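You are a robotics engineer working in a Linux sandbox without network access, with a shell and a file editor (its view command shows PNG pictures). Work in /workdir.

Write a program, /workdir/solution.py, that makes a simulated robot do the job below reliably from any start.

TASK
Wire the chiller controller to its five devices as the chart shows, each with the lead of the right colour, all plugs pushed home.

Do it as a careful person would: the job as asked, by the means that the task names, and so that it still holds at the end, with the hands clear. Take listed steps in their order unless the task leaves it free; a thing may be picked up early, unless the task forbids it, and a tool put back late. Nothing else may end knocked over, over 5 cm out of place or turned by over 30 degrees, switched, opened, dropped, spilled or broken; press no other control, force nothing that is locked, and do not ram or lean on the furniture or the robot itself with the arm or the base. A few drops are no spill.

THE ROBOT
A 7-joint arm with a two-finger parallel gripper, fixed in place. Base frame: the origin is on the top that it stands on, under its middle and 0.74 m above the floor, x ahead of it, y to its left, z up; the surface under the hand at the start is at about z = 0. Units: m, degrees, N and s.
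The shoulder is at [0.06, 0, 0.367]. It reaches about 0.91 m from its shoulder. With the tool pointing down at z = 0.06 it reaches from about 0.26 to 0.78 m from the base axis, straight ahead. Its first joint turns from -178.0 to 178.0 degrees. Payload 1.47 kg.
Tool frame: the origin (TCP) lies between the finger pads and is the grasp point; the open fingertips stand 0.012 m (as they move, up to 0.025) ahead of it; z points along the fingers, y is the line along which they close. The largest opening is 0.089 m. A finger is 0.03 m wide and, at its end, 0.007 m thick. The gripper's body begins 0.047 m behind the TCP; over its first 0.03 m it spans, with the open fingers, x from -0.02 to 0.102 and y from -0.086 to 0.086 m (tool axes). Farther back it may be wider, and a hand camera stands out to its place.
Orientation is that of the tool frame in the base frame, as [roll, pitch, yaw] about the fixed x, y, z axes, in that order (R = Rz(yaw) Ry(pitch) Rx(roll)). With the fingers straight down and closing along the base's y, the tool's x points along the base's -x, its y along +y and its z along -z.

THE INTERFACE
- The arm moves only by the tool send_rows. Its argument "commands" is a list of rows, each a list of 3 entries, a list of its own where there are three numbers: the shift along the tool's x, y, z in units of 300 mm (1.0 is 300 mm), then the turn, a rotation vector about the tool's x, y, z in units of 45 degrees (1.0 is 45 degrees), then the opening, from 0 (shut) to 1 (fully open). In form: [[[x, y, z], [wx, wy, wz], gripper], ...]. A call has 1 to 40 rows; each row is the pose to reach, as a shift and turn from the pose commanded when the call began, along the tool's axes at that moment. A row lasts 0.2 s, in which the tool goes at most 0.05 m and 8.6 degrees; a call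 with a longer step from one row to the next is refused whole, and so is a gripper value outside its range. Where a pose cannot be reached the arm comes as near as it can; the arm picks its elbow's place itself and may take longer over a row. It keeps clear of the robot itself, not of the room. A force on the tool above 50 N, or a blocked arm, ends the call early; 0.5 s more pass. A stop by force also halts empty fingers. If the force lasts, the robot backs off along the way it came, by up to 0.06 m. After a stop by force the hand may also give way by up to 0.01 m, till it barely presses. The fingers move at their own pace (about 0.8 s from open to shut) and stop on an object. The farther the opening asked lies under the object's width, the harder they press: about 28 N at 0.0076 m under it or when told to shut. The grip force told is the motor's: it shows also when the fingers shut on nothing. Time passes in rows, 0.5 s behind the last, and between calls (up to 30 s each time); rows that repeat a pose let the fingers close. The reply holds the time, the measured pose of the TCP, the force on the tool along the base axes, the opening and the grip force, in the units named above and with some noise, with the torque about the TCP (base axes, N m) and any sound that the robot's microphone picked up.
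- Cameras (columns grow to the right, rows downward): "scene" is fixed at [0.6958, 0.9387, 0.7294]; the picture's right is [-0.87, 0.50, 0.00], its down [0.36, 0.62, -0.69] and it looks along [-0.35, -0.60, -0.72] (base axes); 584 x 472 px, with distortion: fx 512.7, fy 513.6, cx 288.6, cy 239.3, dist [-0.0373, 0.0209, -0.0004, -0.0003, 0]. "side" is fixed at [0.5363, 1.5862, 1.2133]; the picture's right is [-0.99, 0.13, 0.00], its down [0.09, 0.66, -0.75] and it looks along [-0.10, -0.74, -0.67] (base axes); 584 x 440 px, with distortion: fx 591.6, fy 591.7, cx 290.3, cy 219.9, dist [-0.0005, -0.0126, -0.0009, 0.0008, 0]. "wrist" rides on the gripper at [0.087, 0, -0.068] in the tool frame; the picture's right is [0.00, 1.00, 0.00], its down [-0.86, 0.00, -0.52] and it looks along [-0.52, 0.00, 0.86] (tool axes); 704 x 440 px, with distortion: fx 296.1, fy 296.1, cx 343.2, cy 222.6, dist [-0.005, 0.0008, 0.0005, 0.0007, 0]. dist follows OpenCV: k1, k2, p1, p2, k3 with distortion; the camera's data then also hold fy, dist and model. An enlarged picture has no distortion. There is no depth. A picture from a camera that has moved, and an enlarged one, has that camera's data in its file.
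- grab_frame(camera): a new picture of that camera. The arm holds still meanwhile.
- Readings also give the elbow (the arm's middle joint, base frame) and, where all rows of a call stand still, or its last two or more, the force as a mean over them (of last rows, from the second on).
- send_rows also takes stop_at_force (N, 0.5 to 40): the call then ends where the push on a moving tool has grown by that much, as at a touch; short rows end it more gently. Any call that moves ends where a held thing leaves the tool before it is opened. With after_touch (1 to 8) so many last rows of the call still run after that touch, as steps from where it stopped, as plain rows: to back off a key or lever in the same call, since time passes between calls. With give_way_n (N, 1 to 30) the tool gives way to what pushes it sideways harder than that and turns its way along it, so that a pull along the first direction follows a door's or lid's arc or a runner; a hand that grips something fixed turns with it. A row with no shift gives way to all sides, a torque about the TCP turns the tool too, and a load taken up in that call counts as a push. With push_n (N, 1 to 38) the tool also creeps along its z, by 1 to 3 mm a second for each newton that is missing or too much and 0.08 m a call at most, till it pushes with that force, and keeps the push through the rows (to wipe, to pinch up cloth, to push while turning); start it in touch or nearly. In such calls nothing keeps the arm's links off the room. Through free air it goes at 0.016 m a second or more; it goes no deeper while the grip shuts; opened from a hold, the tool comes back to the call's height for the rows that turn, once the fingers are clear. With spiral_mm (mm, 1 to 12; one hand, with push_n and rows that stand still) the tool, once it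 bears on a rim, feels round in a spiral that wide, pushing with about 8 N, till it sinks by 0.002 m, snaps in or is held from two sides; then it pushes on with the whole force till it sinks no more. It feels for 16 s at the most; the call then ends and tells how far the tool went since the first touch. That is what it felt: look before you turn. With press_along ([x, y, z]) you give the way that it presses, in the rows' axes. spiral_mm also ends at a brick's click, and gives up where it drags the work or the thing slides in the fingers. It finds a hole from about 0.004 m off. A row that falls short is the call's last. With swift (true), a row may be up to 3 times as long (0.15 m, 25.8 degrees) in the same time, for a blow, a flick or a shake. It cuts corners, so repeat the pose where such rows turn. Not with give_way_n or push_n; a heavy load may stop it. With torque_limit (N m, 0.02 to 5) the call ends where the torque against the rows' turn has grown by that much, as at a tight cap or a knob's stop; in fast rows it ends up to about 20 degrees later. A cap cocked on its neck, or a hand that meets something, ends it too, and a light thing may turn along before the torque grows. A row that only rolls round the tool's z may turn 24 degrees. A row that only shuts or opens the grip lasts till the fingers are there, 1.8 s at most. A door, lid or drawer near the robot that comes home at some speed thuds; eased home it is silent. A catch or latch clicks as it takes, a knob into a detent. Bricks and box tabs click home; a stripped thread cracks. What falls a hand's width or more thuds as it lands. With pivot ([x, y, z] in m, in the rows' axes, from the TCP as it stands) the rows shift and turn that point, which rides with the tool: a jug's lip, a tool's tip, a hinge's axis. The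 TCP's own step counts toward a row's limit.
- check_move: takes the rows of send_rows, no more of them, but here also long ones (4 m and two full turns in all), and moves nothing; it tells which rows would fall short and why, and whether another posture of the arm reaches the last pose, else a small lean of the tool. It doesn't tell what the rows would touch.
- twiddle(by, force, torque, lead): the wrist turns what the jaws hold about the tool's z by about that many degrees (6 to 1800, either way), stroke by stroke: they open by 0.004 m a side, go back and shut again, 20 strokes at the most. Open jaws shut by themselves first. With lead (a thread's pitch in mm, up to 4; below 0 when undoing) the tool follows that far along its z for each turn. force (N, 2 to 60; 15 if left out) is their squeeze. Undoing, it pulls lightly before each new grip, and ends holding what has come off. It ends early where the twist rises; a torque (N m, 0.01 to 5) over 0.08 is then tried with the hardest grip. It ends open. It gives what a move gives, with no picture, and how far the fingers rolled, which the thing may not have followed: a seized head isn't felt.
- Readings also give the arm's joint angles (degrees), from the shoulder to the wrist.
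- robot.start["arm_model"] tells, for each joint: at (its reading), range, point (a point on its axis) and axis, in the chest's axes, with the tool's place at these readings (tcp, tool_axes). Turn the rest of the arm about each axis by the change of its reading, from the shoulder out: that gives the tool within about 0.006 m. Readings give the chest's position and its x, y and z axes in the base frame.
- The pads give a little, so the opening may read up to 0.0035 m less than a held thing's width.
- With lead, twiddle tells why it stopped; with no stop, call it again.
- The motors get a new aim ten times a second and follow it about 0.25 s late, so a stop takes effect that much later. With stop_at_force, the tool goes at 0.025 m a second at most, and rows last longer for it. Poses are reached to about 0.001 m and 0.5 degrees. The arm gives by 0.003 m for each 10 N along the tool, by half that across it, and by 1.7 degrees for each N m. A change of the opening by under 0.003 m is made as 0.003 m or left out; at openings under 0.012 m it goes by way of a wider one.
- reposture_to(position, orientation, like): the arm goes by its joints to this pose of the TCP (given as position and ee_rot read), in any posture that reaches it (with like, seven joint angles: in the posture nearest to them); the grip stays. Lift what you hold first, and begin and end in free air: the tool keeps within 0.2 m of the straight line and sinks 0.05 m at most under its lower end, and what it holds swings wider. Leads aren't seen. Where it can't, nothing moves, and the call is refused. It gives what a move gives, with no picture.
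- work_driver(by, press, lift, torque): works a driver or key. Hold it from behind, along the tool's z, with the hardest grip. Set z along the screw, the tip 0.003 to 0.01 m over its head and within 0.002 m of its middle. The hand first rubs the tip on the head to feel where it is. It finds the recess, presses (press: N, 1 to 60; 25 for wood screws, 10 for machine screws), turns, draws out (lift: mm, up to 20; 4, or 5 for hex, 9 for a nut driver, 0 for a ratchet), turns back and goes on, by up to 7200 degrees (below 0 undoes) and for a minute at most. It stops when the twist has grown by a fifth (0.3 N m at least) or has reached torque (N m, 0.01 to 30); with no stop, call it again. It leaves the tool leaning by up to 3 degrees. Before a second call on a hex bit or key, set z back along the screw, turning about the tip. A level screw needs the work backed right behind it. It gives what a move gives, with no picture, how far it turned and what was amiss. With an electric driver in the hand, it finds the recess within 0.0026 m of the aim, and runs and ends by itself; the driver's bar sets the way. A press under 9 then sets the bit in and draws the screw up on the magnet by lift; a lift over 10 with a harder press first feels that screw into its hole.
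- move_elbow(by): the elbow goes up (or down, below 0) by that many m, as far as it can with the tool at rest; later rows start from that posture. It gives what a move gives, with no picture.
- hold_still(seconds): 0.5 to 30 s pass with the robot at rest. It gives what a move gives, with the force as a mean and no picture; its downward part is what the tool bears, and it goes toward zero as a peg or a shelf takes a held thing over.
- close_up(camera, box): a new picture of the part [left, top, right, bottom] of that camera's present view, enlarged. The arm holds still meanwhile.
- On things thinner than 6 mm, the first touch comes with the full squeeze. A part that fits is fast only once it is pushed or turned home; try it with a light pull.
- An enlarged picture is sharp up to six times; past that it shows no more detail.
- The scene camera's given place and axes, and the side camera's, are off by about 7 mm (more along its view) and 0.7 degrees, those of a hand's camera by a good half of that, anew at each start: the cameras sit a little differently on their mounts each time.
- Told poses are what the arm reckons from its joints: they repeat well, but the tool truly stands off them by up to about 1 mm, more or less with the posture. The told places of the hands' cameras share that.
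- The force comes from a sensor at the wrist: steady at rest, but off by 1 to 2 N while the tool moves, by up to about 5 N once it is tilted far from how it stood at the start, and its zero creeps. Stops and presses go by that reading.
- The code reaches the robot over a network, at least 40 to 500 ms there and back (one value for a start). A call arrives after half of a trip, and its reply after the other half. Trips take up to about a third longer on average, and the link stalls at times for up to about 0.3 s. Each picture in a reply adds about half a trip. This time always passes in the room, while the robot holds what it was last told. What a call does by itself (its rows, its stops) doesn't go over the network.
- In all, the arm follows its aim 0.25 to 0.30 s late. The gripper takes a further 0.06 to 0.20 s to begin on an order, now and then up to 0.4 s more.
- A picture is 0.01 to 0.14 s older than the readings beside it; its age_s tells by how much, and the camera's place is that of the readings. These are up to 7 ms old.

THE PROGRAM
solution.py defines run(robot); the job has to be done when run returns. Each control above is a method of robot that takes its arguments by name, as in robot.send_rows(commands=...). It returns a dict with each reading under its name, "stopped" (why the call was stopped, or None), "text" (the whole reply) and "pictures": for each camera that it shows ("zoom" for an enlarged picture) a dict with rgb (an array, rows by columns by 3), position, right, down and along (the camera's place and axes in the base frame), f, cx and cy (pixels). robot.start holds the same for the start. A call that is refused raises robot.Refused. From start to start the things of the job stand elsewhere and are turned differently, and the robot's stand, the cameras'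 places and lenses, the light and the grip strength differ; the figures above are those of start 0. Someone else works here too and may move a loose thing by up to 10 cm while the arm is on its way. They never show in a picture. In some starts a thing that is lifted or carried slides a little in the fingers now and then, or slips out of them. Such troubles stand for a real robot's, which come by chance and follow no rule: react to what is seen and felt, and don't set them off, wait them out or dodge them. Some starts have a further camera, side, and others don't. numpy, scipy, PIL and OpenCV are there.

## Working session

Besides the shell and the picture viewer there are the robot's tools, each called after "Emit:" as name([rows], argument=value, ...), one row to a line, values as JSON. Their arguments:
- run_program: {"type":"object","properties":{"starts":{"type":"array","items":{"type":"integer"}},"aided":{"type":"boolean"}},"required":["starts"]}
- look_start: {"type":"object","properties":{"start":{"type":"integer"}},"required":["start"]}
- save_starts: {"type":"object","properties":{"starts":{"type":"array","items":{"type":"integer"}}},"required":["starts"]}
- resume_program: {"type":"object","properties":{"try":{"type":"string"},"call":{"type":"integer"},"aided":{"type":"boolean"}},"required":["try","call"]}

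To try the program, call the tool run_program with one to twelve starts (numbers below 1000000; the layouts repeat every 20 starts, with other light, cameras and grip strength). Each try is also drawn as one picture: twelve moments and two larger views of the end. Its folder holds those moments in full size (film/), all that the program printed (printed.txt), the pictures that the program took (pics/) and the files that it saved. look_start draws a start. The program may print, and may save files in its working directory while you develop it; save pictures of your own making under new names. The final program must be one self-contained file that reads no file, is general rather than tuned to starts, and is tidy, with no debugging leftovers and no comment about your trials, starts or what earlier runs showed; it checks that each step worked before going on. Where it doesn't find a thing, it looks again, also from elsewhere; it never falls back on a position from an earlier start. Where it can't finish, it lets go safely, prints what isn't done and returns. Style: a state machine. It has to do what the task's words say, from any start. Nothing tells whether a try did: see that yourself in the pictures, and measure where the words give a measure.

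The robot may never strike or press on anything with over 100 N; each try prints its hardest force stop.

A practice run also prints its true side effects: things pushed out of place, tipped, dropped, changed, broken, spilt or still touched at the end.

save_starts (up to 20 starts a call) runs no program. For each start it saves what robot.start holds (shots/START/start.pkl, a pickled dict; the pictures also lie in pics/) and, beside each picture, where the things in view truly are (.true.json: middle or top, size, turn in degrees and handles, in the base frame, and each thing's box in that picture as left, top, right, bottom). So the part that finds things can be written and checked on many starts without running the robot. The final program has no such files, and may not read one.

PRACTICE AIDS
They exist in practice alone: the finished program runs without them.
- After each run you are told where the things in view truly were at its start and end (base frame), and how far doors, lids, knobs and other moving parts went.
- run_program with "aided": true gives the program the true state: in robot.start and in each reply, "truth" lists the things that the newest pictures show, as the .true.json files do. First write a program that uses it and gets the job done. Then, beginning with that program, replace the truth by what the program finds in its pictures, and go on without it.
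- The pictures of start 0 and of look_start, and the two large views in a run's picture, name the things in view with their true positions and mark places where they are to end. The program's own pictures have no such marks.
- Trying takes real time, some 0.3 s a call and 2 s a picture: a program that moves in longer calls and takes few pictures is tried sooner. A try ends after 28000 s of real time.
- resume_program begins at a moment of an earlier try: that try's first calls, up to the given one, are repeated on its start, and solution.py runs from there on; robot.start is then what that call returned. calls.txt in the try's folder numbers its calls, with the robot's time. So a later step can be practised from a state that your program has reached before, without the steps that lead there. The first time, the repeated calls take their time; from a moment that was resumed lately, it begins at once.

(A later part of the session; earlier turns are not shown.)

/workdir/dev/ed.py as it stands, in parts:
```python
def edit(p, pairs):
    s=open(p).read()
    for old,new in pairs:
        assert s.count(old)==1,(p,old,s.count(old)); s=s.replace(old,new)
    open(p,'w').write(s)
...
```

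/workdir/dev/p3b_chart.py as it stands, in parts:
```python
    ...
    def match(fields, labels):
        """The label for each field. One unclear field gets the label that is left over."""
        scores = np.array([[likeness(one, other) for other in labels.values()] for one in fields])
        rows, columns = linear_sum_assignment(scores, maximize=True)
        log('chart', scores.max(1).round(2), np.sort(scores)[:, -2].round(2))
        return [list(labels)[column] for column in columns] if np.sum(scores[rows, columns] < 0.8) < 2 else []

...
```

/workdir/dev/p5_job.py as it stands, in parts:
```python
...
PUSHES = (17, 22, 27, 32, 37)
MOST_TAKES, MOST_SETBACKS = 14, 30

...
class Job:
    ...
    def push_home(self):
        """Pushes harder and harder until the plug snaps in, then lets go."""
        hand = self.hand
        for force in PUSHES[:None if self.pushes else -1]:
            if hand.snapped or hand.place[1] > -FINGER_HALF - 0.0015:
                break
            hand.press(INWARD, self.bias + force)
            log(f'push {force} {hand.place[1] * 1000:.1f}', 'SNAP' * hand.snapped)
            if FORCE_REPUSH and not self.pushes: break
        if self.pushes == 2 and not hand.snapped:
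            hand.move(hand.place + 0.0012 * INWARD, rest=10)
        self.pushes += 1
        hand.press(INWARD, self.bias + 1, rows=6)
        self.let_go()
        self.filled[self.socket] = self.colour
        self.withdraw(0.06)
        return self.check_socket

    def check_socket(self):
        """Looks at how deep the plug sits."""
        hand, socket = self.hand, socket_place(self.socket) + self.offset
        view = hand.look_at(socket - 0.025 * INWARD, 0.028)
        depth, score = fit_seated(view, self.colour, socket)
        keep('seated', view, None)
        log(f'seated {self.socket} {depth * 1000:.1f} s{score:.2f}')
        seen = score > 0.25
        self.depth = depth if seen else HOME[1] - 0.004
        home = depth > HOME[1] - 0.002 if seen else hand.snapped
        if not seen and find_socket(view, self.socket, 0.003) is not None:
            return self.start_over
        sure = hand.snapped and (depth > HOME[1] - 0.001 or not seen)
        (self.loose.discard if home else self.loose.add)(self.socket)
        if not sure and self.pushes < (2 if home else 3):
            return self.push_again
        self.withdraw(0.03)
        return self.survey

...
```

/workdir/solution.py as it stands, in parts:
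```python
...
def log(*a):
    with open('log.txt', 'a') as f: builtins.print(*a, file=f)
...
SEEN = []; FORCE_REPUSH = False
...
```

```bash
cd /workdir; cat dev/p3b_chart.py dev/p4_plan.py
```

```text
# ------------------------------------------------------------------------------------ reading the chart

def chart_bars(view):
    """For each colour, the pixels at which its bar on the chart ends, at the port and at the device; empty if unseen."""
    image, bars = balanced(view), {}
    for colour, layer in tints(image).items():
        joined = cv2.morphologyEx((layer > 0.5).astype(np.uint8), cv2.MORPH_CLOSE, np.ones((1, 9), np.uint8))
        count, labels, stats, _ = cv2.connectedComponentsWithStats(joined)
        if count < 2 or stats[1:, cv2.CC_STAT_WIDTH].max() < 50:
            return {}
        rows, columns = np.nonzero(labels == 1 + stats[1:, cv2.CC_STAT_WIDTH].argmax())
        ends = np.array([columns.max(), columns.min()])
        bars[colour] = np.column_stack([ends, np.polyval(np.polyfit(columns, rows, 1), ends)])

    def brightness(bar):
        x, y = np.clip(np.linspace(*bar, 40)[2:-2].round(), 0, view.size - 1).astype(int).T
        return np.percentile(image[y, x].max(1), 90)

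    stack = sorted(bars.values(), key=lambda bar: bar[:, 1].mean())
    bars["black"] = min((a + share * (b - a) for a, b in zip(stack, stack[1:]) for share in (-1.0, 0.5, 2.0)),
                        key=brightness)
    return bars


def likeness(field, label):
    """How well the writing on a label is found in a field of the chart. In both, the ink is bright."""
    rows, columns = np.nonzero(label > np.percentile(label, (10, 97)).mean())
    if len(rows) == 0:
        return 0.0
    word = cv2.GaussianBlur(label, (0, 0), 1.5)[rows.min():rows.max() + 1, columns.min():columns.max() + 1]
    field = cv2.GaussianBlur(field, (0, 0), 1.5)
    return max(cv2.matchTemplate(field, cv2.resize(word, (width, height)), cv2.TM_CCOEFF_NORMED).max()
               for width in range(30, 92, 3) for height in range(48, 76, 4))


def read_chart(chart, panels):
    """The port and device of each colour, by matching the chart's writing to the unit's labels; empty if unread."""
    bars, grey, span = chart_bars(chart), chart.grey(), np.linspace(-1, 1, 100)
    if not bars:
        return {}
    pitch = np.ptp([bar[:, 1].mean() for bar in bars.values()]) / (len(bars) - 1)

    def field(bar, middle, half):
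        along = bar[1] - bar[0]
        down = pitch * unit((-along[1], along[0]))
        pixels = grid(bar[0] + middle * along - 0.1 * down, half * along, span, 0.45 * down, span).astype(np.float32)
        return cv2.remap(grey, pixels[..., 0], pixels[..., 1], cv2.INTER_LINEAR, borderMode=cv2.BORDER_REPLICATE)

    def label(x, z, half_width, half_height):
        middle = np.array([x, 0.0175, z])
        view = min(panels, key=lambda panel: np.linalg.norm(panel.project(middle) - panel.size / 2))
        return -view.sample(view.grey(), grid(middle, (half_width, 0, 0), span, (0, -half_height, 0), span))

    def match(fields, labels):
        """The label for each field. One unclear field gets the label that is left over."""
        scores = np.array([[likeness(one, other) for other in labels.values()] for one in fields])
        rows, columns = linear_sum_assignment(scores, maximize=True)
        log('chart', scores.max(1).round(2), np.sort(scores)[:, -2].round(2))
        return [list(labels)[column] for column in columns] if np.sum(scores[rows, columns] < 0.8) < 2 else []

    ports = match([-field(bar, -0.125, 0.11) for bar in bars.values()],
                  {name: label(x, CONTROLLER_TOP, 0.014, 0.014) for name, x in PORTS.items()})
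    devices = match([field(bar, 1.225, 0.25) for bar in bars.values()],
                    {name: label(x, DEVICE_TOP, 0.0225, 0.0095) for name, x in DEVICES.items()})
    return dict(zip(bars, zip(ports, devices)))


# --------------------------------------------------------------------------------------------- planning

GRIP_OPENING, GRIP_BACK, HOVER = 0.024, 0.004, 0.085
PLAIN_HOLD = Hold(-GRIP_BACK, 0.018, 0.0)

# Where the middle of a plug is on its way into a socket, counted from the socket.
LINE_UP, GATE = np.array([0.0, -0.125, 0.025]), np.array([0.0, -0.065, 0.03])
STAND_OFF, HOME = -0.043 * INWARD, -0.015 * INWARD

# Boxes round the parts of the unit and the chart, which the hand keeps clear of.
UNIT_BOXES = np.array(
    [[(-0.108, 0, 0), (0.108, 0.106, CONTROLLER_TOP)], [(-0.37, -0.02, 0), (0.37, 0.12, 0.004)],
     [(-0.37, 0.036, 0), (0.0, 0.12, 0.085)], [(0.0, 0.036, 0), (0.38, 0.12, 0.105)],
     [(-0.45, 0.11, 0), (0.45, 0.45, 0.28)]]
    + [[(at - 0.027, 0, 0), (at + 0.027, 0.034, DEVICE_TOP)] for at in DEVICES.values()])


def hand_points():
    """Points on the outside of the nearly shut gripper and its camera, in the tool frame."""
    heights = (-0.025, -0.018, 0.0185, 0.03, 0.039, 0.045, 0.065, 0.08, 0.2)
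    halves = (0.019, 0.024, 0.03, 0.042, 0.06, 0.069, 0.069, 0.055, 0.05)
    points = [(x, y, z) for x in (0.05, 0.07, 0.087, 0.104) for y in (-0.018, 0.018) for z in (-0.056, -0.09)]
    for height in np.r_[np.arange(-0.025, 0.08, 0.003), np.arange(0.08, 0.2, 0.01)]:
        half, depth = np.interp(height, heights, halves), FINGER_HALF if height < 0.07 else 0.038
        points += [(x, y, -height) for x in (-depth, depth) for y in (-half, -0.012, 0.012, half)]
    return np.array(points)


HAND_POINTS = hand_points()
FINGERTIPS = np.array([(x, y, FINGER_TIP) for x in (-FINGER_HALF, FINGER_HALF) for y in (-0.019, 0.019)])


def box_distance(points, boxes):
    """The least distance of points from boxes; below 0 inside one."""
    beyond = np.maximum(boxes[None, :, 0] - points[:, None], points[:, None] - boxes[None, :, 1])
    return np.min(np.linalg.norm(np.maximum(beyond, 0), axis=2) + np.minimum(beyond.max(2), 0))


class Grasp:
    """A way to take a plug from the bench, with the fingertips down on it."""

    def __init__(self, plug, lean, roll, side):
        self.plug, self.lean, self.roll, self.side = plug, lean, roll, side
        self.axes = tool_axes(plug.heading, lean, roll)
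        along, lowest = self.axes[:, 2], (FINGERTIPS @ self.axes[2]).min()
        point = plug.place - GRIP_BACK * direction(plug.heading)
        self.place = point - along * (point[2] + lowest) / along[2]
        self.hover = self.place - HOVER * along
        self.hold = Hold(*((plug.place - self.place) @ self.axes)[::2], lean)
        self.cost = 0.02 * abs(lean) + 0.02 * abs(roll) + 1.5 * (not self.hold.firm)


class Planner:
    """Finds poses that the arm reaches without touching the unit, its plugs or the robot's stand."""

    def __init__(self, hand, filled):
        self.hand, self.filled = hand, filled

    @property
    def towards(self):
        """The side of the unit (1 or -1 along its x) on which the robot stands."""
        return np.sign(self.hand.shoulder[0])

    @property
    def side(self):
        """The sign of the last joint's angle when the hand faces the panel."""
        return 1 if wrap(bearing(-self.hand.shoulder) - 270.0) > 0 else -1

    def off_stand(self, place, axes):
        return box_distance(self.hand.frame.to_base(place + HAND_POINTS @ axes.T), STAND[None])

    def room(self, place, axes, besides=None):
        """How far the hand at a pose is from all that it must not touch, `besides` the plug in one socket."""
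        points = place + HAND_POINTS @ axes.T
        plugs = [[socket_place(name) - (0.007, 0.045, 0.007), socket_place(name) + (0.007, 0, 0.007)]
                 for name in self.filled if name != besides]
        boxes = np.concatenate([UNIT_BOXES, np.reshape(plugs, (-1, 2, 3))])
        above_bench = points[HAND_POINTS[:, 2] < -0.015, 2].min() - 0.012
        return min(box_distance(points, boxes), self.off_stand(place, axes), above_bench)

    def elbow(self, place, axes, side=None):
        """How far the elbow is bent at a pose; 0 where the arm does not get there."""
        joints = self.hand.joints_for(place, axes, side or self.side)
        return 0.0 if joints is None else joints[3]

    def reaches(self, place, axes, side=None, fold=172.0):
        """Whether the arm gets there with its elbow neither stretched nor folded by more than `fold`."""
        return 32.0 < self.elbow(place, axes, side) < fold

    def discomfort(self, place):
        """How far a place on the bench lies outside the ring in which the fingers can point straight down."""
        distance = np.linalg.norm((place - self.hand.shoulder)[:2])
        return max(0.0, 0.3 - distance, distance - 0.68)

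    def grasp(self, plug, rolls=(0, 6, -6, 12, -12, 18, -18)):
        """The most upright way to take a plug, or None."""
        outwards = abs(wrap(plug.heading - bearing(plug.place - self.hand.shoulder))) < 70
        grasps = [Grasp(plug, lean, roll, side) for lean in (0, 10, 20, -10, -20, 30, 40, -30)
                  for roll in rolls for side in ((1, -1) if outwards else (self.side,))]
        for grasp in sorted(grasps, key=lambda g: g.cost + 0.25 * (g.side != self.side)):
            if (min(self.room(place, grasp.axes) for place in np.linspace(grasp.place, grasp.hover, 5)) > 0.003
                    and self.reaches(grasp.place, grasp.axes, grasp.side, fold=162.0)
                    and self.reaches(grasp.hover, grasp.axes, grasp.side)):
                return grasp
        return None

    def socket_axes(self, name, hold):
        """The tool's axes that put a held plug into a socket, with little roll and reach left to push; or None."""
        approach = (HOME - 0.008 * INWARD,) if name in self.filled else (GATE, STAND_OFF)
        best, least = None, np.inf
        for roll in sorted(range(-45, 46, 5), key=abs):
            if abs(roll) >= least:
                break
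            axes = tool_axes(90, hold.lean, roll)
            origin = socket_place(name) - axes @ hold.place
            way = [origin + shift for shift in (HOME, HOME - HOVER * axes[:, 2], *approach)]
            if all(self.off_stand(p, axes) > 0.002 for p in way) and all(self.reaches(p, axes) for p in way):
                cost = (abs(roll) + 2 * max(0.0, 44.0 - self.elbow(way[0], axes))
                        + 4000 * max(0.0, 0.004 - self.room(way[0], axes, besides=name)))
                if cost < least:
                    best, least = axes, cost
        return best

    def line_up(self, name):
        """A pose over the open bench from which the way to a socket is clear, rather on the robot's far side."""
        axes = self.socket_axes(name, PLAIN_HOLD)
        for aside in (0.1, 0.05, 0.0, -0.05, -0.1, -0.15) if axes is not None else ():
            origin = socket_place(name) - axes @ PLAIN_HOLD.place
            place = origin + LINE_UP - (aside * self.towards, 0, 0)
            if (all(self.off_stand(p, axes) > 0.003 for p in np.linspace(place, origin + GATE, 8))
                    and all(self.reaches(p, axes) for p in (place, place - 0.05 * axes[:, 2]))):
                return place, axes
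        raise Trouble(f"socket {name} is out of reach")

    def facing_panel(self, place):
        """The most upright axes with which the hand faces the panel at a place in the air."""
        for roll in sorted(range(-70, 71, 10), key=abs):
            if self.reaches(place, tool_axes(90, 10, roll)):
                return tool_axes(90, 10, roll)
        raise Trouble("a place is out of reach")

    def clear_path(self, joints):
        """Whether a swing from the present posture to `joints` keeps the hand well clear."""
        poses = [self.hand.pose_at(q) for q in np.linspace(self.hand.joints, joints, 16)[1:-1]]
        return all(self.room(*pose) > 0.012 and pose[0][2] > 0.08 for pose in poses)


def clutter(bench, plug):
    """How much lies where the fingers come down beside a plug, or on top of it (0: nothing, 1: a cord)."""
    along, across = np.arange(-0.021, 0.0135, 0.001), np.arange(-0.024, 0.0245, 0.001)
    points = grid(plug.place, direction(plug.heading), along, direction(plug.heading + 90), across)
    beside, on_top = (np.abs(across) > 0.0105)[:, None], (np.abs(across) < 0.006)[:, None]
    others = sum(layer for colour, layer in bench.maps.items() if colour not in (plug.colour, "black"))
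    cords = np.sum(bench.at(bench.taken, points) * beside + 2 * bench.at(others, points) * on_top) / 150
    return float(cords + np.sum(bench.at(bench.thick, points) * beside) / 20)


def pinned(bench, plug, looped):
    """How close behind a plug its cord runs into the part of the bench that is `looped` (0: not near, 1: at once)."""
    ways = np.arange(0.0, 0.085, 0.005)
    within = bench.at(looped, plug.place - np.outer(ways, direction(plug.heading))) > 0.5
    return (1.0 - ways[within].min(initial=0.1) / 0.1) ** 2
```

```bash
cd /workdir; cp -r dev tmp/dev_backup_023; cat dev/ed.py; python - <<'E'
exec(open('dev/ed.py').read())
edit('dev/p5_job.py',[
("MOST_TAKES, MOST_SETBACKS = 14, 30","MOST_TAKES, MOST_PUSHES, MOST_SETBACKS = 14, 6, 30"),
("if self.pushes == 2 and not hand.snapped:","if self.pushes >= 2 and not hand.snapped:"),
("self.pushes < (2 if home else 3)","self.pushes < (2 if home else MOST_PUSHES)"),
])
edit('dev/p3b_chart.py',[
('"""For each colour, the pixels at which its bar on the chart ends, at the port and at the device; empty if unseen."""','"""For each colour, the pixels at which its bar on the chart ends, port first; empty if the chart is not seen."""')])
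E
cat > dev/final.py <<'E'
import re
src=''.join(open(f'/workdir/dev/{n}.py').read() for n in 'p1_base p2_see p3_leads p3b_chart p4_plan p5_job'.split())
out=[]
for l in src.split('\n'):
    s=l.strip()
    if re.match(r"(log|keep|keep_hand|show_bench|SEEN\.append)\(",s) or s.startswith('else: log(') or 'FORCE_REPUSH' in s or s=='was = self.hold' or s.startswith('self.grasp = None; self.bench'):
        continue
    out.append(l)
open('/workdir/solution.py','w').write('\n'.join(out).rstrip('\n')+'\n')
E
python dev/final.py; python -m pyflakes solution.py; python -m pycodestyle --max-line-length=120 solution.py 2>&1 | head; awk 'length>120' solution.py; wc solution.py; grep -n "log\|SEEN\|keep" solution.py
```

```text
def edit(p, pairs):
    s=open(p).read()
    for old,new in pairs:
        assert s.count(old)==1,(p,old,s.count(old)); s=s.replace(old,new)
    open(p,'w').write(s)
def cut(p, a, b, new):
    s=open(p).read(); i=s.index(a); j=s.index(b,i) if b else len(s)
    open(p,'w').write(s[:i]+new+s[j:])
python3.13: No module named pycodestyle
 1379  8125 69609 solution.py
424:    around = cv2.morphologyEx(cv2.blur(grey, (3, 3)), cv2.MORPH_CLOSE, np.ones((size | 1, size | 1), np.uint8))
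465:        light = np.log(image.max(2) + 0.01)
480:            sides /= np.linalg.norm(sides, axis=1, keepdims=True)
540:        return trust * np.log1p(doubt) + 100 * np.maximum(q[:, 2] - 0.028, 0) - seen
569:        bulky = cv2.morphologyEx(dim, cv2.MORPH_OPEN, cv2.getStructuringElement(cv2.MORPH_ELLIPSE, (37, 37)))
576:        self.thick = np.any([cv2.morphologyEx((layer > 0.5).astype(np.uint8), cv2.MORPH_OPEN, disc)
659:        joined = cv2.morphologyEx((layer > 0.5).astype(np.uint8), cv2.MORPH_CLOSE, np.ones((1, 9), np.uint8))
728:# Boxes round the parts of the unit and the chart, which the hand keeps clear of.
861:        """Whether a swing from the present posture to `joints` keeps the hand well clear."""
python3.13: No module named pyflakes
```

```bash
cd /workdir; python - <<'E'
import ast,re,collections
src=open('solution.py').read(); t=ast.parse(src)
loads=collections.Counter()
for n in ast.walk(t):
    if isinstance(n,ast.Name) and isinstance(n.ctx,ast.Load): loads[n.id]+=1
    if isinstance(n,ast.Attribute) and isinstance(n.ctx,ast.Load): loads[n.attr]+=1
for n in ast.walk(t):
    if isinstance(n,(ast.FunctionDef,ast.ClassDef)) and not loads[n.name]: print('unused def',n.name,n.lineno)
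    if isinstance(n,(ast.Import,ast.ImportFrom)):
        for a in n.names:
            if not loads[a.asname or a.name]: print('unused import',a.name)
    if isinstance(n,ast.Attribute) and isinstance(n.ctx,ast.Store) and not loads[n.attr]: print('unused attr',n.attr,n.lineno)
for n in t.body:
    if isinstance(n,ast.Assign):
        for x in ast.walk(n):
            if isinstance(x,ast.Name) and isinstance(x.ctx,ast.Store) and not loads[x.id]: print('unused const',x.id)
for f in ast.walk(t):
    if isinstance(f,ast.FunctionDef):
        l={x.id for x in ast.walk(f) if isinstance(x,ast.Name) and isinstance(x.ctx,ast.Load)}
        s={x.id for x in ast.walk(f) if isinstance(x,ast.Name) and isinstance(x.ctx,ast.Store)}|{a.arg for a in f.args.args}
        u=s-l-{'_','self'}
        if u: print('unused local',f.name,u)
import builtins
defined=set(dir(builtins))
for n in ast.walk(t):
    if isinstance(n,ast.Name) and isinstance(n.ctx,ast.Store): defined.add(n.id)
    if isinstance(n,(ast.FunctionDef,ast.ClassDef)): defined.add(n.name)
    if isinstance(n,ast.arg): defined.add(n.arg)
    if isinstance(n,ast.alias): defined.add(n.asname or n.name)
    if isinstance(n,ast.ExceptHandler) and n.name: defined.add(n.name)
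print('undefined',{n.id for n in ast.walk(t) if isinstance(n,ast.Name)}-defined)
E
sed -n 880,1000p solution.py
```

```text
unused def __init__ 68
unused def __init__ 84
unused def __init__ 132
unused def __init__ 245
unused def __init__ 431
unused def __init__ 461
unused def __init__ 513
unused def __init__ 556
unused def __init__ 760
unused def __init__ 774
unused def __init__ 909
undefined set()
    return (1.0 - ways[within].min(initial=0.1) / 0.1) ** 2


# ---------------------------------------------------------------------------------------------- the job

# Poses to look from: x, y, z, and the hand's heading, lean and roll.
UNIT_VIEW = (0.0, -0.13, 0.33, 90, -18, 0)
SOCKET_VIEWS = ((0.0, -0.06, 0.13, 90, 10, 0), (0.0, -0.055, 0.11, 120, 10, 0), (0.0, -0.055, 0.11, 60, 10, 0),
                (0.0, -0.045, 0.11, 90, 0, 22), (0.0, -0.045, 0.11, 90, 0, -22), (0.0, -0.05, 0.08, 90, 0, 0))
LABEL_VIEW = (0.0, -0.1, 0.32, 90, 40, 0)
CHART_VIEWS = ((0.0, -0.05, 0.36, 90, 32, 0), (0.05, -0.02, 0.39, 90, 27, 0), (-0.05, -0.12, 0.38, 90, 38, 0))
BENCH_VIEWS = ((0.0, -0.1, 0.36, 90, -18, 0), (-0.12, -0.1, 0.36, 90, -18, 0), (0.12, -0.1, 0.36, 90, -18, 0))
BENCH_BOX = (-0.46, -0.37, 0.46, -0.012)

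HANG_HEIGHT, HANG_BEHIND = 0.47, 0.08
PLUG_WIDTHS, CORD_WIDTHS = (0.011, 0.0165), (0.0015, 0.0105)
BOOT_HOLD = Hold(-BODY_HALF - FINGER_HALF - 0.002, 0.019, 0.0)
SEARCH = ((0, 0, 0.0006), (0, 0, 0.0025), (0, 0, -0.002), (0.002, 0, 0.0006), (-0.002, 0, 0.0006))
PUSHES = (17, 22, 27, 32, 37)
MOST_TAKES, MOST_PUSHES, MOST_SETBACKS = 14, 6, 30


def pose(view):
    return np.array(view[:3]), tool_axes(*view[3:])


class Job:
    """The state machine. Each state is a method that returns the next one, or raises Trouble."""

    def __init__(self, robot):
        self.hand = Hand(robot)
        self.wiring = {}  # colour: (port, device)
        self.filled = {}  # socket: colour
        self.loose, self.inspected = set(), set()
        self.planner = Planner(self.hand, self.filled)
        self.takes, self.tugs = dict.fromkeys(COLOURS, 0), dict.fromkeys(COLOURS, 0)
        self.failures, self.setbacks, self.failed_state = [], 0, None
        self.bench = self.edge = None

        # The work in hand.
        self.colour = self.grasp = self.hold = self.socket = self.other_end = None
        self.offset, self.depth, self.bias, self.misses, self.pushes = np.zeros(3), 0.0, 0.0, 0, 0

    def run(self):
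        state = self.locate_unit
        while state:
            try:
                state = state()
            except Trouble as trouble:
                print(f"{state.__name__}: {trouble}")
                self.setbacks += 1
                self.failed_state, state = state, self.recover if self.setbacks < MOST_SETBACKS + 3 else self.report

    # Moves and checks that the states share.

    def has_between_fingers(self, widths):
        return widths[0] < self.hand.width < widths[1]

    def open_sockets(self, colour):
        return [name for name in self.wiring[colour] if name not in self.filled]

    def anchor(self):
        """The place on the bench under the socket that the lead in hand is in already, or None."""
        return next((socket_place(name) * (1, 1, 0) for name in self.wiring[self.colour] if name in self.filled), None)

    def expect_held(self):
        if self.hold and not self.has_between_fingers(PLUG_WIDTHS):
            raise Trouble("the plug has left the fingers")

    def expect_free(self, stopped):
        self.expect_held()
        if stopped:
            raise Trouble(f"a move was stopped: {stopped}")

    def move(self, place, axes=None, within=0.006, **options):
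        self.expect_free(self.hand.move(place, axes, **options))
        if np.linalg.norm(self.hand.place - place) > within:
            raise Trouble("a move fell short")

    def travel(self, place, axes, side=None):
        """Swings to a pose, by way of one above the bench where the direct way is not clear or is refused."""
        hand, side = self.hand, side or self.planner.side
        joints = hand.joints_for(place, axes, side)
        if joints is None or self.planner.clear_path(joints):
            with suppress(Refusal):
                self.expect_free(hand.swing(place, axes, side))
                return
        between = np.r_[np.clip((place + hand.place)[0] / 2, -0.15, 0.15), -0.13, 0.2]
        self.expect_free(hand.swing(between, self.planner.facing_panel(between), self.planner.side))
        self.expect_free(hand.swing(place, axes, side))

    def carry(self, x, y, z, **options):
        """A slow move through the air, facing the panel."""
        place = np.array([x, y, z])
        self.move(place, self.planner.facing_panel(place), within=0.1, step=0.018, **options)

    def withdraw(self, distance=HOVER):
        self.move(self.hand.place - distance * self.hand.axes[:, 2], within=0.04, step=0.02)

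    def let_go(self):
        self.hold = None
        self.hand.grip(GRIP_OPENING)

    def close_on(self, grasp):
        """Comes down from the hover until the fingertips touch, and shuts. Returns how far above the bench."""
        hand, along = self.hand, grasp.axes[:, 2]
        self.move(grasp.place - 0.04 * along, grasp.axes, step=0.02)
        hand.move(grasp.place + 0.005 * along, step=0.004, stop_at_force=3)
        gap = (grasp.place - hand.place) @ along
        if gap > 0.011:
            raise Trouble("the fingers came down on something")
        hand.grip(0.0)
        return gap

    def socket_pose(self, shift, hold=None):
        """The tool's pose that has a held plug in line with the socket, its middle `shift` from there."""
        hold = hold or self.hold
        axes = self.planner.socket_axes(self.socket, hold)
        if axes is None:
            raise Trouble(f"socket {self.socket} is out of reach")
        return socket_place(self.socket) + self.offset + shift - axes @ hold.place, axes
```

```bash
cd /workdir; sed -n 1000,1379p solution.py; cp solution.py tmp/sol_final_a.py
```

```text
        return socket_place(self.socket) + self.offset + shift - axes @ hold.place, axes

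    def free_room(self):
        """A map of how far it is from each place on the bench to anything but the lead in hand."""
        bench = self.bench
        own = cv2.dilate((bench.maps[self.colour] > 0.3).astype(np.uint8), np.ones((3, 3), np.uint8))
        free = ~(bench.taken & (own == 0)) & bench.known
        room = cv2.distanceTransform(free.astype(np.uint8), cv2.DIST_L2, 3) * bench.STEP
        return cv2.GaussianBlur(np.minimum(room, 0.04), (0, 0), 10)

    def landing(self, start, angles, penalty):
        """The best place for a lead's free plug when its other one is in the socket above `start`."""
        room = self.free_room()
        places = [start + reach * direction(-90 + angle) for reach in np.arange(0.25, 0.335, 0.01) for angle in angles]
        return max(places, key=lambda p: (self.edge + 0.095 < p[1] < -0.12, self.bench.at(room, p) + 0.03 * p[1]
                                          - 0.25 * self.planner.discomfort(p) - penalty(p)))

    def failed_at(self, plug):
        return sum(p.colour == plug.colour and np.linalg.norm(p.place - plug.place) < 0.015 for p in self.failures)

    # Getting to know the unit.

    def overviews(self):
        """Pictures that may show the unit: those of the fixed cameras, then the hand's as it looks round."""
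        hand = self.hand
        for camera in sorted(set(hand.robot.start["pictures"]) - {"wrist"}):
            yield View(hand.robot.grab_frame(camera=camera)["pictures"][camera], Frame())
        for azimuth in (0, 40, -40, 80, -80):
            hand.frame = Frame()
            self.expect_free(hand.swing(0.45 * direction(azimuth) + 0.5 * UP, tool_axes(azimuth + 180, -30)))
            yield hand.look()

    def locate_unit(self):
        """Finds the unit roughly, and then from straight above."""
        hand = self.hand
        hand.grip(FULL_OPENING)
        self.move(np.r_[hand.place[:2], 0.38], within=0.05)
        for view in self.overviews():
            hand.frame, match = find_unit(view)
            if match > 0.6 and hand.joints_for(*pose(UNIT_VIEW)) is not None:
                self.expect_free(hand.swing(*pose(UNIT_VIEW)))
                hand.frame, match = find_unit(View(hand.look().picture, Frame()))
                if match > 0.6:
                    return self.calibrate
        raise Trouble("the controller is not in sight")

    def calibrate(self):
        """Looks at the sockets from several sides, to learn where they and the hand camera truly are."""
        hand, sightings, miss = self.hand, [], np.inf
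        looks = [(*pose(view), PORTS) for view in SOCKET_VIEWS]
        for x in (-0.2, 0.2):
            place = np.array([x, -0.06, 0.115])
            looks.append((place, self.planner.facing_panel(place), [n for n in DEVICES if abs(DEVICES[n] - x) < 0.05]))
        for place, axes, names in looks:
            self.travel(place, axes)
            view = hand.zoom((345, 241), 141)
            for name in names:
                found = find_socket(view, name, 0.016 if len(sightings) < 10 else 0.008)
                if found is not None:
                    sightings.append((view.picture, name, view.project(found)))
            if not sightings:
                raise Trouble("the ports are not where the controller seemed to be")
            hand.frame, hand.mount, miss = fit_mount(sightings, hand.frame, hand.mount)
        if len(sightings) < 12 or miss > 0.0006:
            hand.mount = np.zeros(6)
            raise Trouble("the sightings of the sockets do not agree")
        return self.read_wiring

    def read_wiring(self):
        hand = self.hand
        self.travel(*pose(LABEL_VIEW))
        panels = [hand.look_at(np.array([x, 0.017, DEVICE_TOP]), 0.075) for x in (-0.23, 0.0, 0.24)]
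        for view in CHART_VIEWS:
            self.travel(*pose(view))
            ends = np.reshape(list(chart_bars(hand.look()).values()), (-1, 2))
            if len(ends):
                chart = hand.zoom((ends.min(0) + ends.max(0)) / 2, 0.8 * np.ptp(ends, axis=0).max())
                self.wiring = read_chart(chart, panels)
            if self.wiring:
                self.let_go()
                return self.survey
        raise Trouble("the chart cannot be read")

    # Taking a lead.

    def choices(self, bench, colour):
        """The ways to go on with a lead, as (cost, state, grasp). A begun one is first, then those near the panel."""
        plugs = [plug for plug in bench.plugs(colour) if plug.place[1] > self.edge + 0.005][:4]
        begun = len(self.open_sockets(colour)) == 1
        order = -8.0 if begun else -20 * np.median([plug.place[1] for plug in plugs] or [-0.2])
        looped = bench.looped(set() if begun else set(self.filled.values()))
        yield order + 5.0 + 3.0 * self.tugs[colour], self.tug, None
        for plug in plugs:
            grasp = self.planner.grasp(plug)
            if grasp:
                doubt = (clutter(bench, plug) + 5.5 * pinned(bench, plug, looped) + 3 * (1 - plug.score)
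                         + 2.5 * self.failed_at(plug))
                yield order + grasp.cost + doubt, self.pick, grasp

    def survey(self):
        """Maps the bench, from further places if that shows no plug to take, and chooses what to do next."""
        hand, options = self.hand, []
        colours = [colour for colour in self.wiring if self.open_sockets(colour) and self.takes[colour] < MOST_TAKES]
        if not colours:
            return self.inspect
        for view in BENCH_VIEWS:
            self.travel(*pose(view))
            bench = Bench([hand.zoom((x, 128), 128) for x in (225, 479)], BENCH_BOX)
            self.edge = self.edge or bench.front_edge()
            options += [(*choice, colour, bench) for colour in colours for choice in self.choices(bench, colour)]
            _, state, self.grasp, self.colour, self.bench = min(options, key=lambda option: option[0])
            if self.grasp:
                break
        self.takes[self.colour] += 1
        return state

    def look_closely(self, plug):
        """The pose of a plug on the bench as the hand sees it from its hover."""
        view = self.hand.look_at(plug.place, 0.05)
        near = Bench([view], np.r_[plug.place[:2] - 0.06, plug.place[:2] + 0.06])
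        guesses = [other for other in near.plugs(plug.colour) if np.linalg.norm(other.place - plug.place) < 0.025][:1]
        fits = [fit_lying(view, guess) for guess in guesses + [plug, plug.reversed()]]
        best = max(fits, key=lambda fit: fit.score)
        if best.score < 0.3:
            raise Trouble("the plug is not where it was")
        return best

    def pick(self):
        grasp = self.grasp
        self.failures.append(grasp.plug)
        for _ in range(3):
            self.travel(grasp.hover, grasp.axes, grasp.side)
            rough, grasp = grasp, self.planner.grasp(self.look_closely(grasp.plug))
            if grasp is None:
                raise Trouble("the plug cannot be taken")
            if grasp.side == rough.side and np.linalg.norm(grasp.axes - rough.axes) < 0.45:
                break
        else:
            raise Trouble("the pictures of the plug do not agree")
        gap = self.close_on(grasp)
        if not self.has_between_fingers(PLUG_WIDTHS):
            raise Trouble("the fingers did not close on the plug alone")
        self.failures.pop()
        self.grasp, self.misses, self.other_end = grasp, 0, None
        self.hold = Hold(grasp.hold.x, grasp.hold.z + (0.5 * gap if gap > 0.0025 else 0.0), grasp.lean)
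        self.withdraw(0.012)
        if self.hand.move(grasp.hover, step=0.005, stop_at_force=4):
            return self.put_back
        self.expect_held()
        sockets = self.open_sockets(self.colour)
        self.socket = min(sockets, key=lambda name: self.planner.towards * SOCKETS[name])
        return self.lay_out if len(sockets) == 2 else self.line_up

    def lay_out(self):
        """Lifts the lead out from among the others, and lays its other plug down on a free place."""
        plug, towards = self.grasp.plug, self.planner.towards
        before = self.planner.line_up(self.socket)[0] * (1, 1, 0)
        self.other_end = self.landing(socket_place(self.socket) * (1, 1, 0), towards * np.arange(16, 72, 2),
                                      lambda p: 0.4 * max(0.0, 0.23 - np.linalg.norm(p - before)))
        x = towards * np.clip(towards * plug.place[0], -0.2, 0.22)
        place = np.array([x, np.clip(plug.place[1], -0.2, -0.1), 0.27])
        if self.hand.move(place, step=0.01, stop_at_force=4):
            return self.put_back
        self.travel(place, self.planner.facing_panel(place))
        place = np.array([x, -0.14, HANG_HEIGHT])
        if self.hand.move(place, self.planner.facing_panel(place), step=0.018, stop_at_force=5):
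            return self.put_back
        x, y = self.other_end[0] + 0.025 * towards, self.other_end[1] + HANG_BEHIND
        self.carry(x, y, HANG_HEIGHT, rest=4)
        self.hand.call("hold_still", self.hand.commanded(), seconds=2.5)
        self.carry(x - 0.1 * towards, y, HANG_HEIGHT - 0.1)
        self.carry(before[0], before[1], 0.14)
        return self.line_up

    def put_back(self):
        """Returns a plug whose cord is caught to where it lay, and counts that against taking it again."""
        grasp = self.grasp
        self.expect_held()
        self.failures.append(grasp.plug)
        if self.hand.place[2] > grasp.hover[2] + 0.01:
            self.travel(grasp.hover, grasp.axes, grasp.side)
        self.hand.move(grasp.place, step=0.005, stop_at_force=5)
        self.let_go()
        raise Trouble(f"the {self.colour} lead is caught")

    def cord_grasp(self):
        """A grasp of the cord as near to its free end as may be, the cord's heading there, and its way so far."""
        bench, anchor = self.bench, self.anchor()
        points, ways = bench.cord(self.colour, np.array([self.planner.towards, 0, 0]) if anchor is None else anchor)
        spots = []
        for index in np.flatnonzero((ways > 0.12) & (points[:, 1] > self.edge + 0.02))[::3]:
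            near = points[np.abs(ways - ways[index]) < 0.02]
            spot = Plug(self.colour, points[index] * (1, 1, 0) + CORD_RADIUS * UP, bearing(near[-1] - near[0]))
            if not bench.at(bench.thick, near).any():
                cost = 2 * clutter(bench, spot) + self.failed_at(spot) + 10 * self.planner.discomfort(spot.place)
                spots.append((cost + 3 * abs(ways[index] - 0.33), ways[index], spot))
        for _, way, spot in sorted(spots, key=lambda entry: entry[0]):
            grasps = [self.planner.grasp(either, (0, 6, -6)) for either in (spot, spot.reversed())]
            if any(grasps):
                return min(filter(None, grasps), key=lambda grasp: grasp.cost), spot.heading, way
        raise Trouble(f"the {self.colour} cord is not within reach")

    def tug(self):
        """Takes a lead by its cord and draws a plug that cannot be taken, or is not in sight, onto the open bench."""
        hand, anchor = self.hand, self.anchor()
        self.tugs[self.colour] += 1
        grasp, heading, way = self.cord_grasp()
        self.failures.append(grasp.plug)
        if anchor is None:
            target, swing = np.array([-0.13 * np.sign(grasp.place[0]), self.edge + 0.11, 0.0]), 0.0
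        else:
            reach = self.landing(anchor, np.r_[-70:-39:2, 40:71:2],
                                 lambda p: 0.0002 * abs(wrap(bearing(p - anchor) - heading))) - anchor
            target = anchor + unit(reach) * max(0.75 * way, np.linalg.norm(reach) + way - LEAD_LENGTH)
            swing = np.clip(wrap(bearing(reach) - heading), -90, 90)
        self.travel(grasp.hover, grasp.axes, grasp.side)
        self.close_on(grasp)
        if not self.has_between_fingers(CORD_WIDTHS):
            raise Trouble("the cord is not between the fingers")
        hand.move(0.85 * grasp.place + 0.15 * target + 0.07 * UP, step=0.005, stop_at_force=6)
        hand.move(target + 0.1 * UP, tool_axes(grasp.plug.heading + swing), step=0.005, stop_at_force=6)
        hand.move(np.r_[hand.place[:2], FINGER_TIP + 0.004], step=0.005, stop_at_force=4)
        self.let_go()
        self.withdraw()
        return self.survey

    def put_down(self):
        """Lays the held plug on a free part of the bench, so that it can be taken afresh."""
        hand, room, anchor = self.hand, self.free_room(), self.anchor()
        other = next(p for p in (anchor, self.other_end, hand.place * (1, 1, 0)) if p is not None)

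        def merit(place):
            apart = np.linalg.norm(place - other)
            return (self.bench.at(room, place + np.outer((-0.03, 0, 0.02), INWARD)).min() + 0.03 * place[1]
                    - 0.5 * self.planner.discomfort(place) - 0.5 * max(0.0, 0.2 - apart, apart - 0.29))

        place = max(lattice(np.arange(-0.3, 0.3, 0.01), np.arange(-0.2, -0.075, 0.01), (BODY_RADIUS,)), key=merit)
        axes = tool_axes(90, float(np.clip(self.hold.lean, -15.0, 20.0)))
        place = place - axes @ self.hold.place
        if hand.place[2] < 0.1:
            self.withdraw(0.04)
        self.travel(place + 0.08 * UP, axes)
        self.move(place + 0.02 * UP, step=0.015)
        hand.move(place - 0.004 * UP, step=0.004, stop_at_force=3)
        self.let_go()
        self.withdraw()
        return self.survey

    # Plugging in.

    def line_up(self):
        """Brings the plug near its socket and looks at how it sits in the fingers."""
        hand = self.hand
        place, axes = self.planner.line_up(self.socket)
        if self.misses == 0:
            self.travel(place - 0.05 * axes[:, 2], axes)
        self.move(place, axes, step=0.015, rest=2)
        view = hand.look_at(hand.place + hand.axes @ self.hold.place, 0.026)
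        self.hold = fit_held(view, hand, self.colour, self.hold)
        usable = self.hold.firm and self.planner.socket_axes(self.socket, self.hold) is not None
        return self.insert if usable and self.misses < len(SEARCH) else self.put_down

    def insert(self):
        """Aims at the socket that the camera shows between the fingers, and feels whether the pin goes in."""
        hand, socket = self.hand, socket_place(self.socket)
        self.offset = np.zeros(3)
        self.move(*self.socket_pose(GATE), step=0.02, rest=0)
        self.move(*self.socket_pose(STAND_OFF), step=0.012, rest=2)
        view = hand.look_at(socket, 0.02)
        found = find_socket(view, self.socket, 0.005)
        if found is not None:
            self.offset = found - socket
        self.move(*self.socket_pose(SEARCH[self.misses] - (PIN_TIP + 0.004) * INWARD), step=0.008, rest=3)
        self.bias, hand.snapped = -hand.force @ INWARD, False
        hand.press(INWARD, self.bias + 4)
        touch = hand.place[1]
        if not hand.snapped:
            hand.press(INWARD, self.bias + 12)
        depth = (hand.place + hand.axes @ self.hold.place)[1]
        if hand.snapped or hand.place[1] - touch > 0.001 and depth > -0.0235:
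            self.pushes = 0
            return self.push_home
        self.misses += 1
        self.move(hand.place - 0.02 * INWARD, step=0.008)
        self.move(*self.socket_pose(GATE), step=0.015)
        return self.line_up

    def push_home(self):
        """Pushes harder and harder until the plug snaps in, then lets go."""
        hand = self.hand
        for force in PUSHES[:None if self.pushes else -1]:
            if hand.snapped or hand.place[1] > -FINGER_HALF - 0.0015:
                break
            hand.press(INWARD, self.bias + force)
        if self.pushes >= 2 and not hand.snapped:
            hand.move(hand.place + 0.0012 * INWARD, rest=10)
        self.pushes += 1
        hand.press(INWARD, self.bias + 1, rows=6)
        self.let_go()
        self.filled[self.socket] = self.colour
        self.withdraw(0.06)
        return self.check_socket

    def check_socket(self):
        """Looks at how deep the plug sits."""
        hand, socket = self.hand, socket_place(self.socket) + self.offset
        view = hand.look_at(socket - 0.025 * INWARD, 0.028)
        depth, score = fit_seated(view, self.colour, socket)
        seen = score > 0.25
        self.depth = depth if seen else HOME[1] - 0.004
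        home = depth > HOME[1] - 0.002 if seen else hand.snapped
        if not seen and find_socket(view, self.socket, 0.003) is not None:
            return self.start_over
        sure = hand.snapped and (depth > HOME[1] - 0.001 or not seen)
        (self.loose.discard if home else self.loose.add)(self.socket)
        if not sure and self.pushes < (2 if home else MOST_PUSHES):
            return self.push_again
        self.withdraw(0.03)
        return self.survey

    def push_again(self):
        """Takes the plug by its boot, so that the fingers bear on the back of its body."""
        hand = self.hand
        place, axes = self.socket_pose(self.depth * INWARD, BOOT_HOLD)
        self.move(place - 0.05 * axes[:, 2], axes, step=0.015)
        hand.move(place, axes, step=0.004, rest=2, stop_at_force=4)
        self.bias, hand.snapped = -hand.force @ INWARD, False
        hand.grip(0.0)
        return self.push_home if hand.width > CORD_WIDTHS[0] else self.start_over

    def start_over(self):
        """Notes that the socket is empty after all."""
        del self.filled[self.socket]
        self.loose.discard(self.socket)
        self.inspected.clear()
        raise Trouble(f"the plug has come out of socket {self.socket}")

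    # The end.

    def inspect(self):
        """Looks once more at each plug, now that no lead is moved any more."""
        names = sorted(set(self.filled) - self.inspected, key=SOCKETS.get)
        if not names:
            return self.report
        self.socket, self.colour = names[0], self.filled[names[0]]
        self.inspected.add(self.socket)
        self.offset, self.pushes, self.hand.snapped = np.zeros(3), 1, self.socket not in self.loose
        place, axes = self.socket_pose(HOME, PLAIN_HOLD)
        self.travel(place - HOVER * axes[:, 2], axes)
        self.move(place - 0.06 * axes[:, 2])
        return self.check_socket

    def recover(self):
        """Frees the hand without dropping anything, and goes back to looking."""
        hand = self.hand
        if self.hold and self.has_between_fingers(PLUG_WIDTHS):
            if self.failed_state not in (self.put_down, self.recover):
                return self.put_down
            hand.move(np.r_[hand.place[:2], FINGER_TIP], step=0.012, stop_at_force=3)
        self.let_go()
        if hand.place[2] < 0.13:
            hand.move(hand.place - HOVER * hand.axes[:, 2], step=0.02)
        if self.setbacks >= MOST_SETBACKS:
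            return self.report
        return self.survey if self.wiring else self.locate_unit

    def report(self):
        """Lifts the hand clear and tells what is not done."""
        if self.wiring and self.setbacks < MOST_SETBACKS:
            self.travel(*pose(BENCH_VIEWS[0]))
        faults = [f"the {colour} lead is not {'pushed home' if name in self.filled else 'plugged in'} at {name}"
                  for colour, names in self.wiring.items() for name in names
                  if name not in self.filled or name in self.loose]
        if not self.wiring:
            faults = ["nothing is wired, as the unit or its chart was not made out"]
        print("Not done: " + "; ".join(faults) if faults else "All five leads are wired and pushed home.")


def run(robot):
    Job(robot).run()
```

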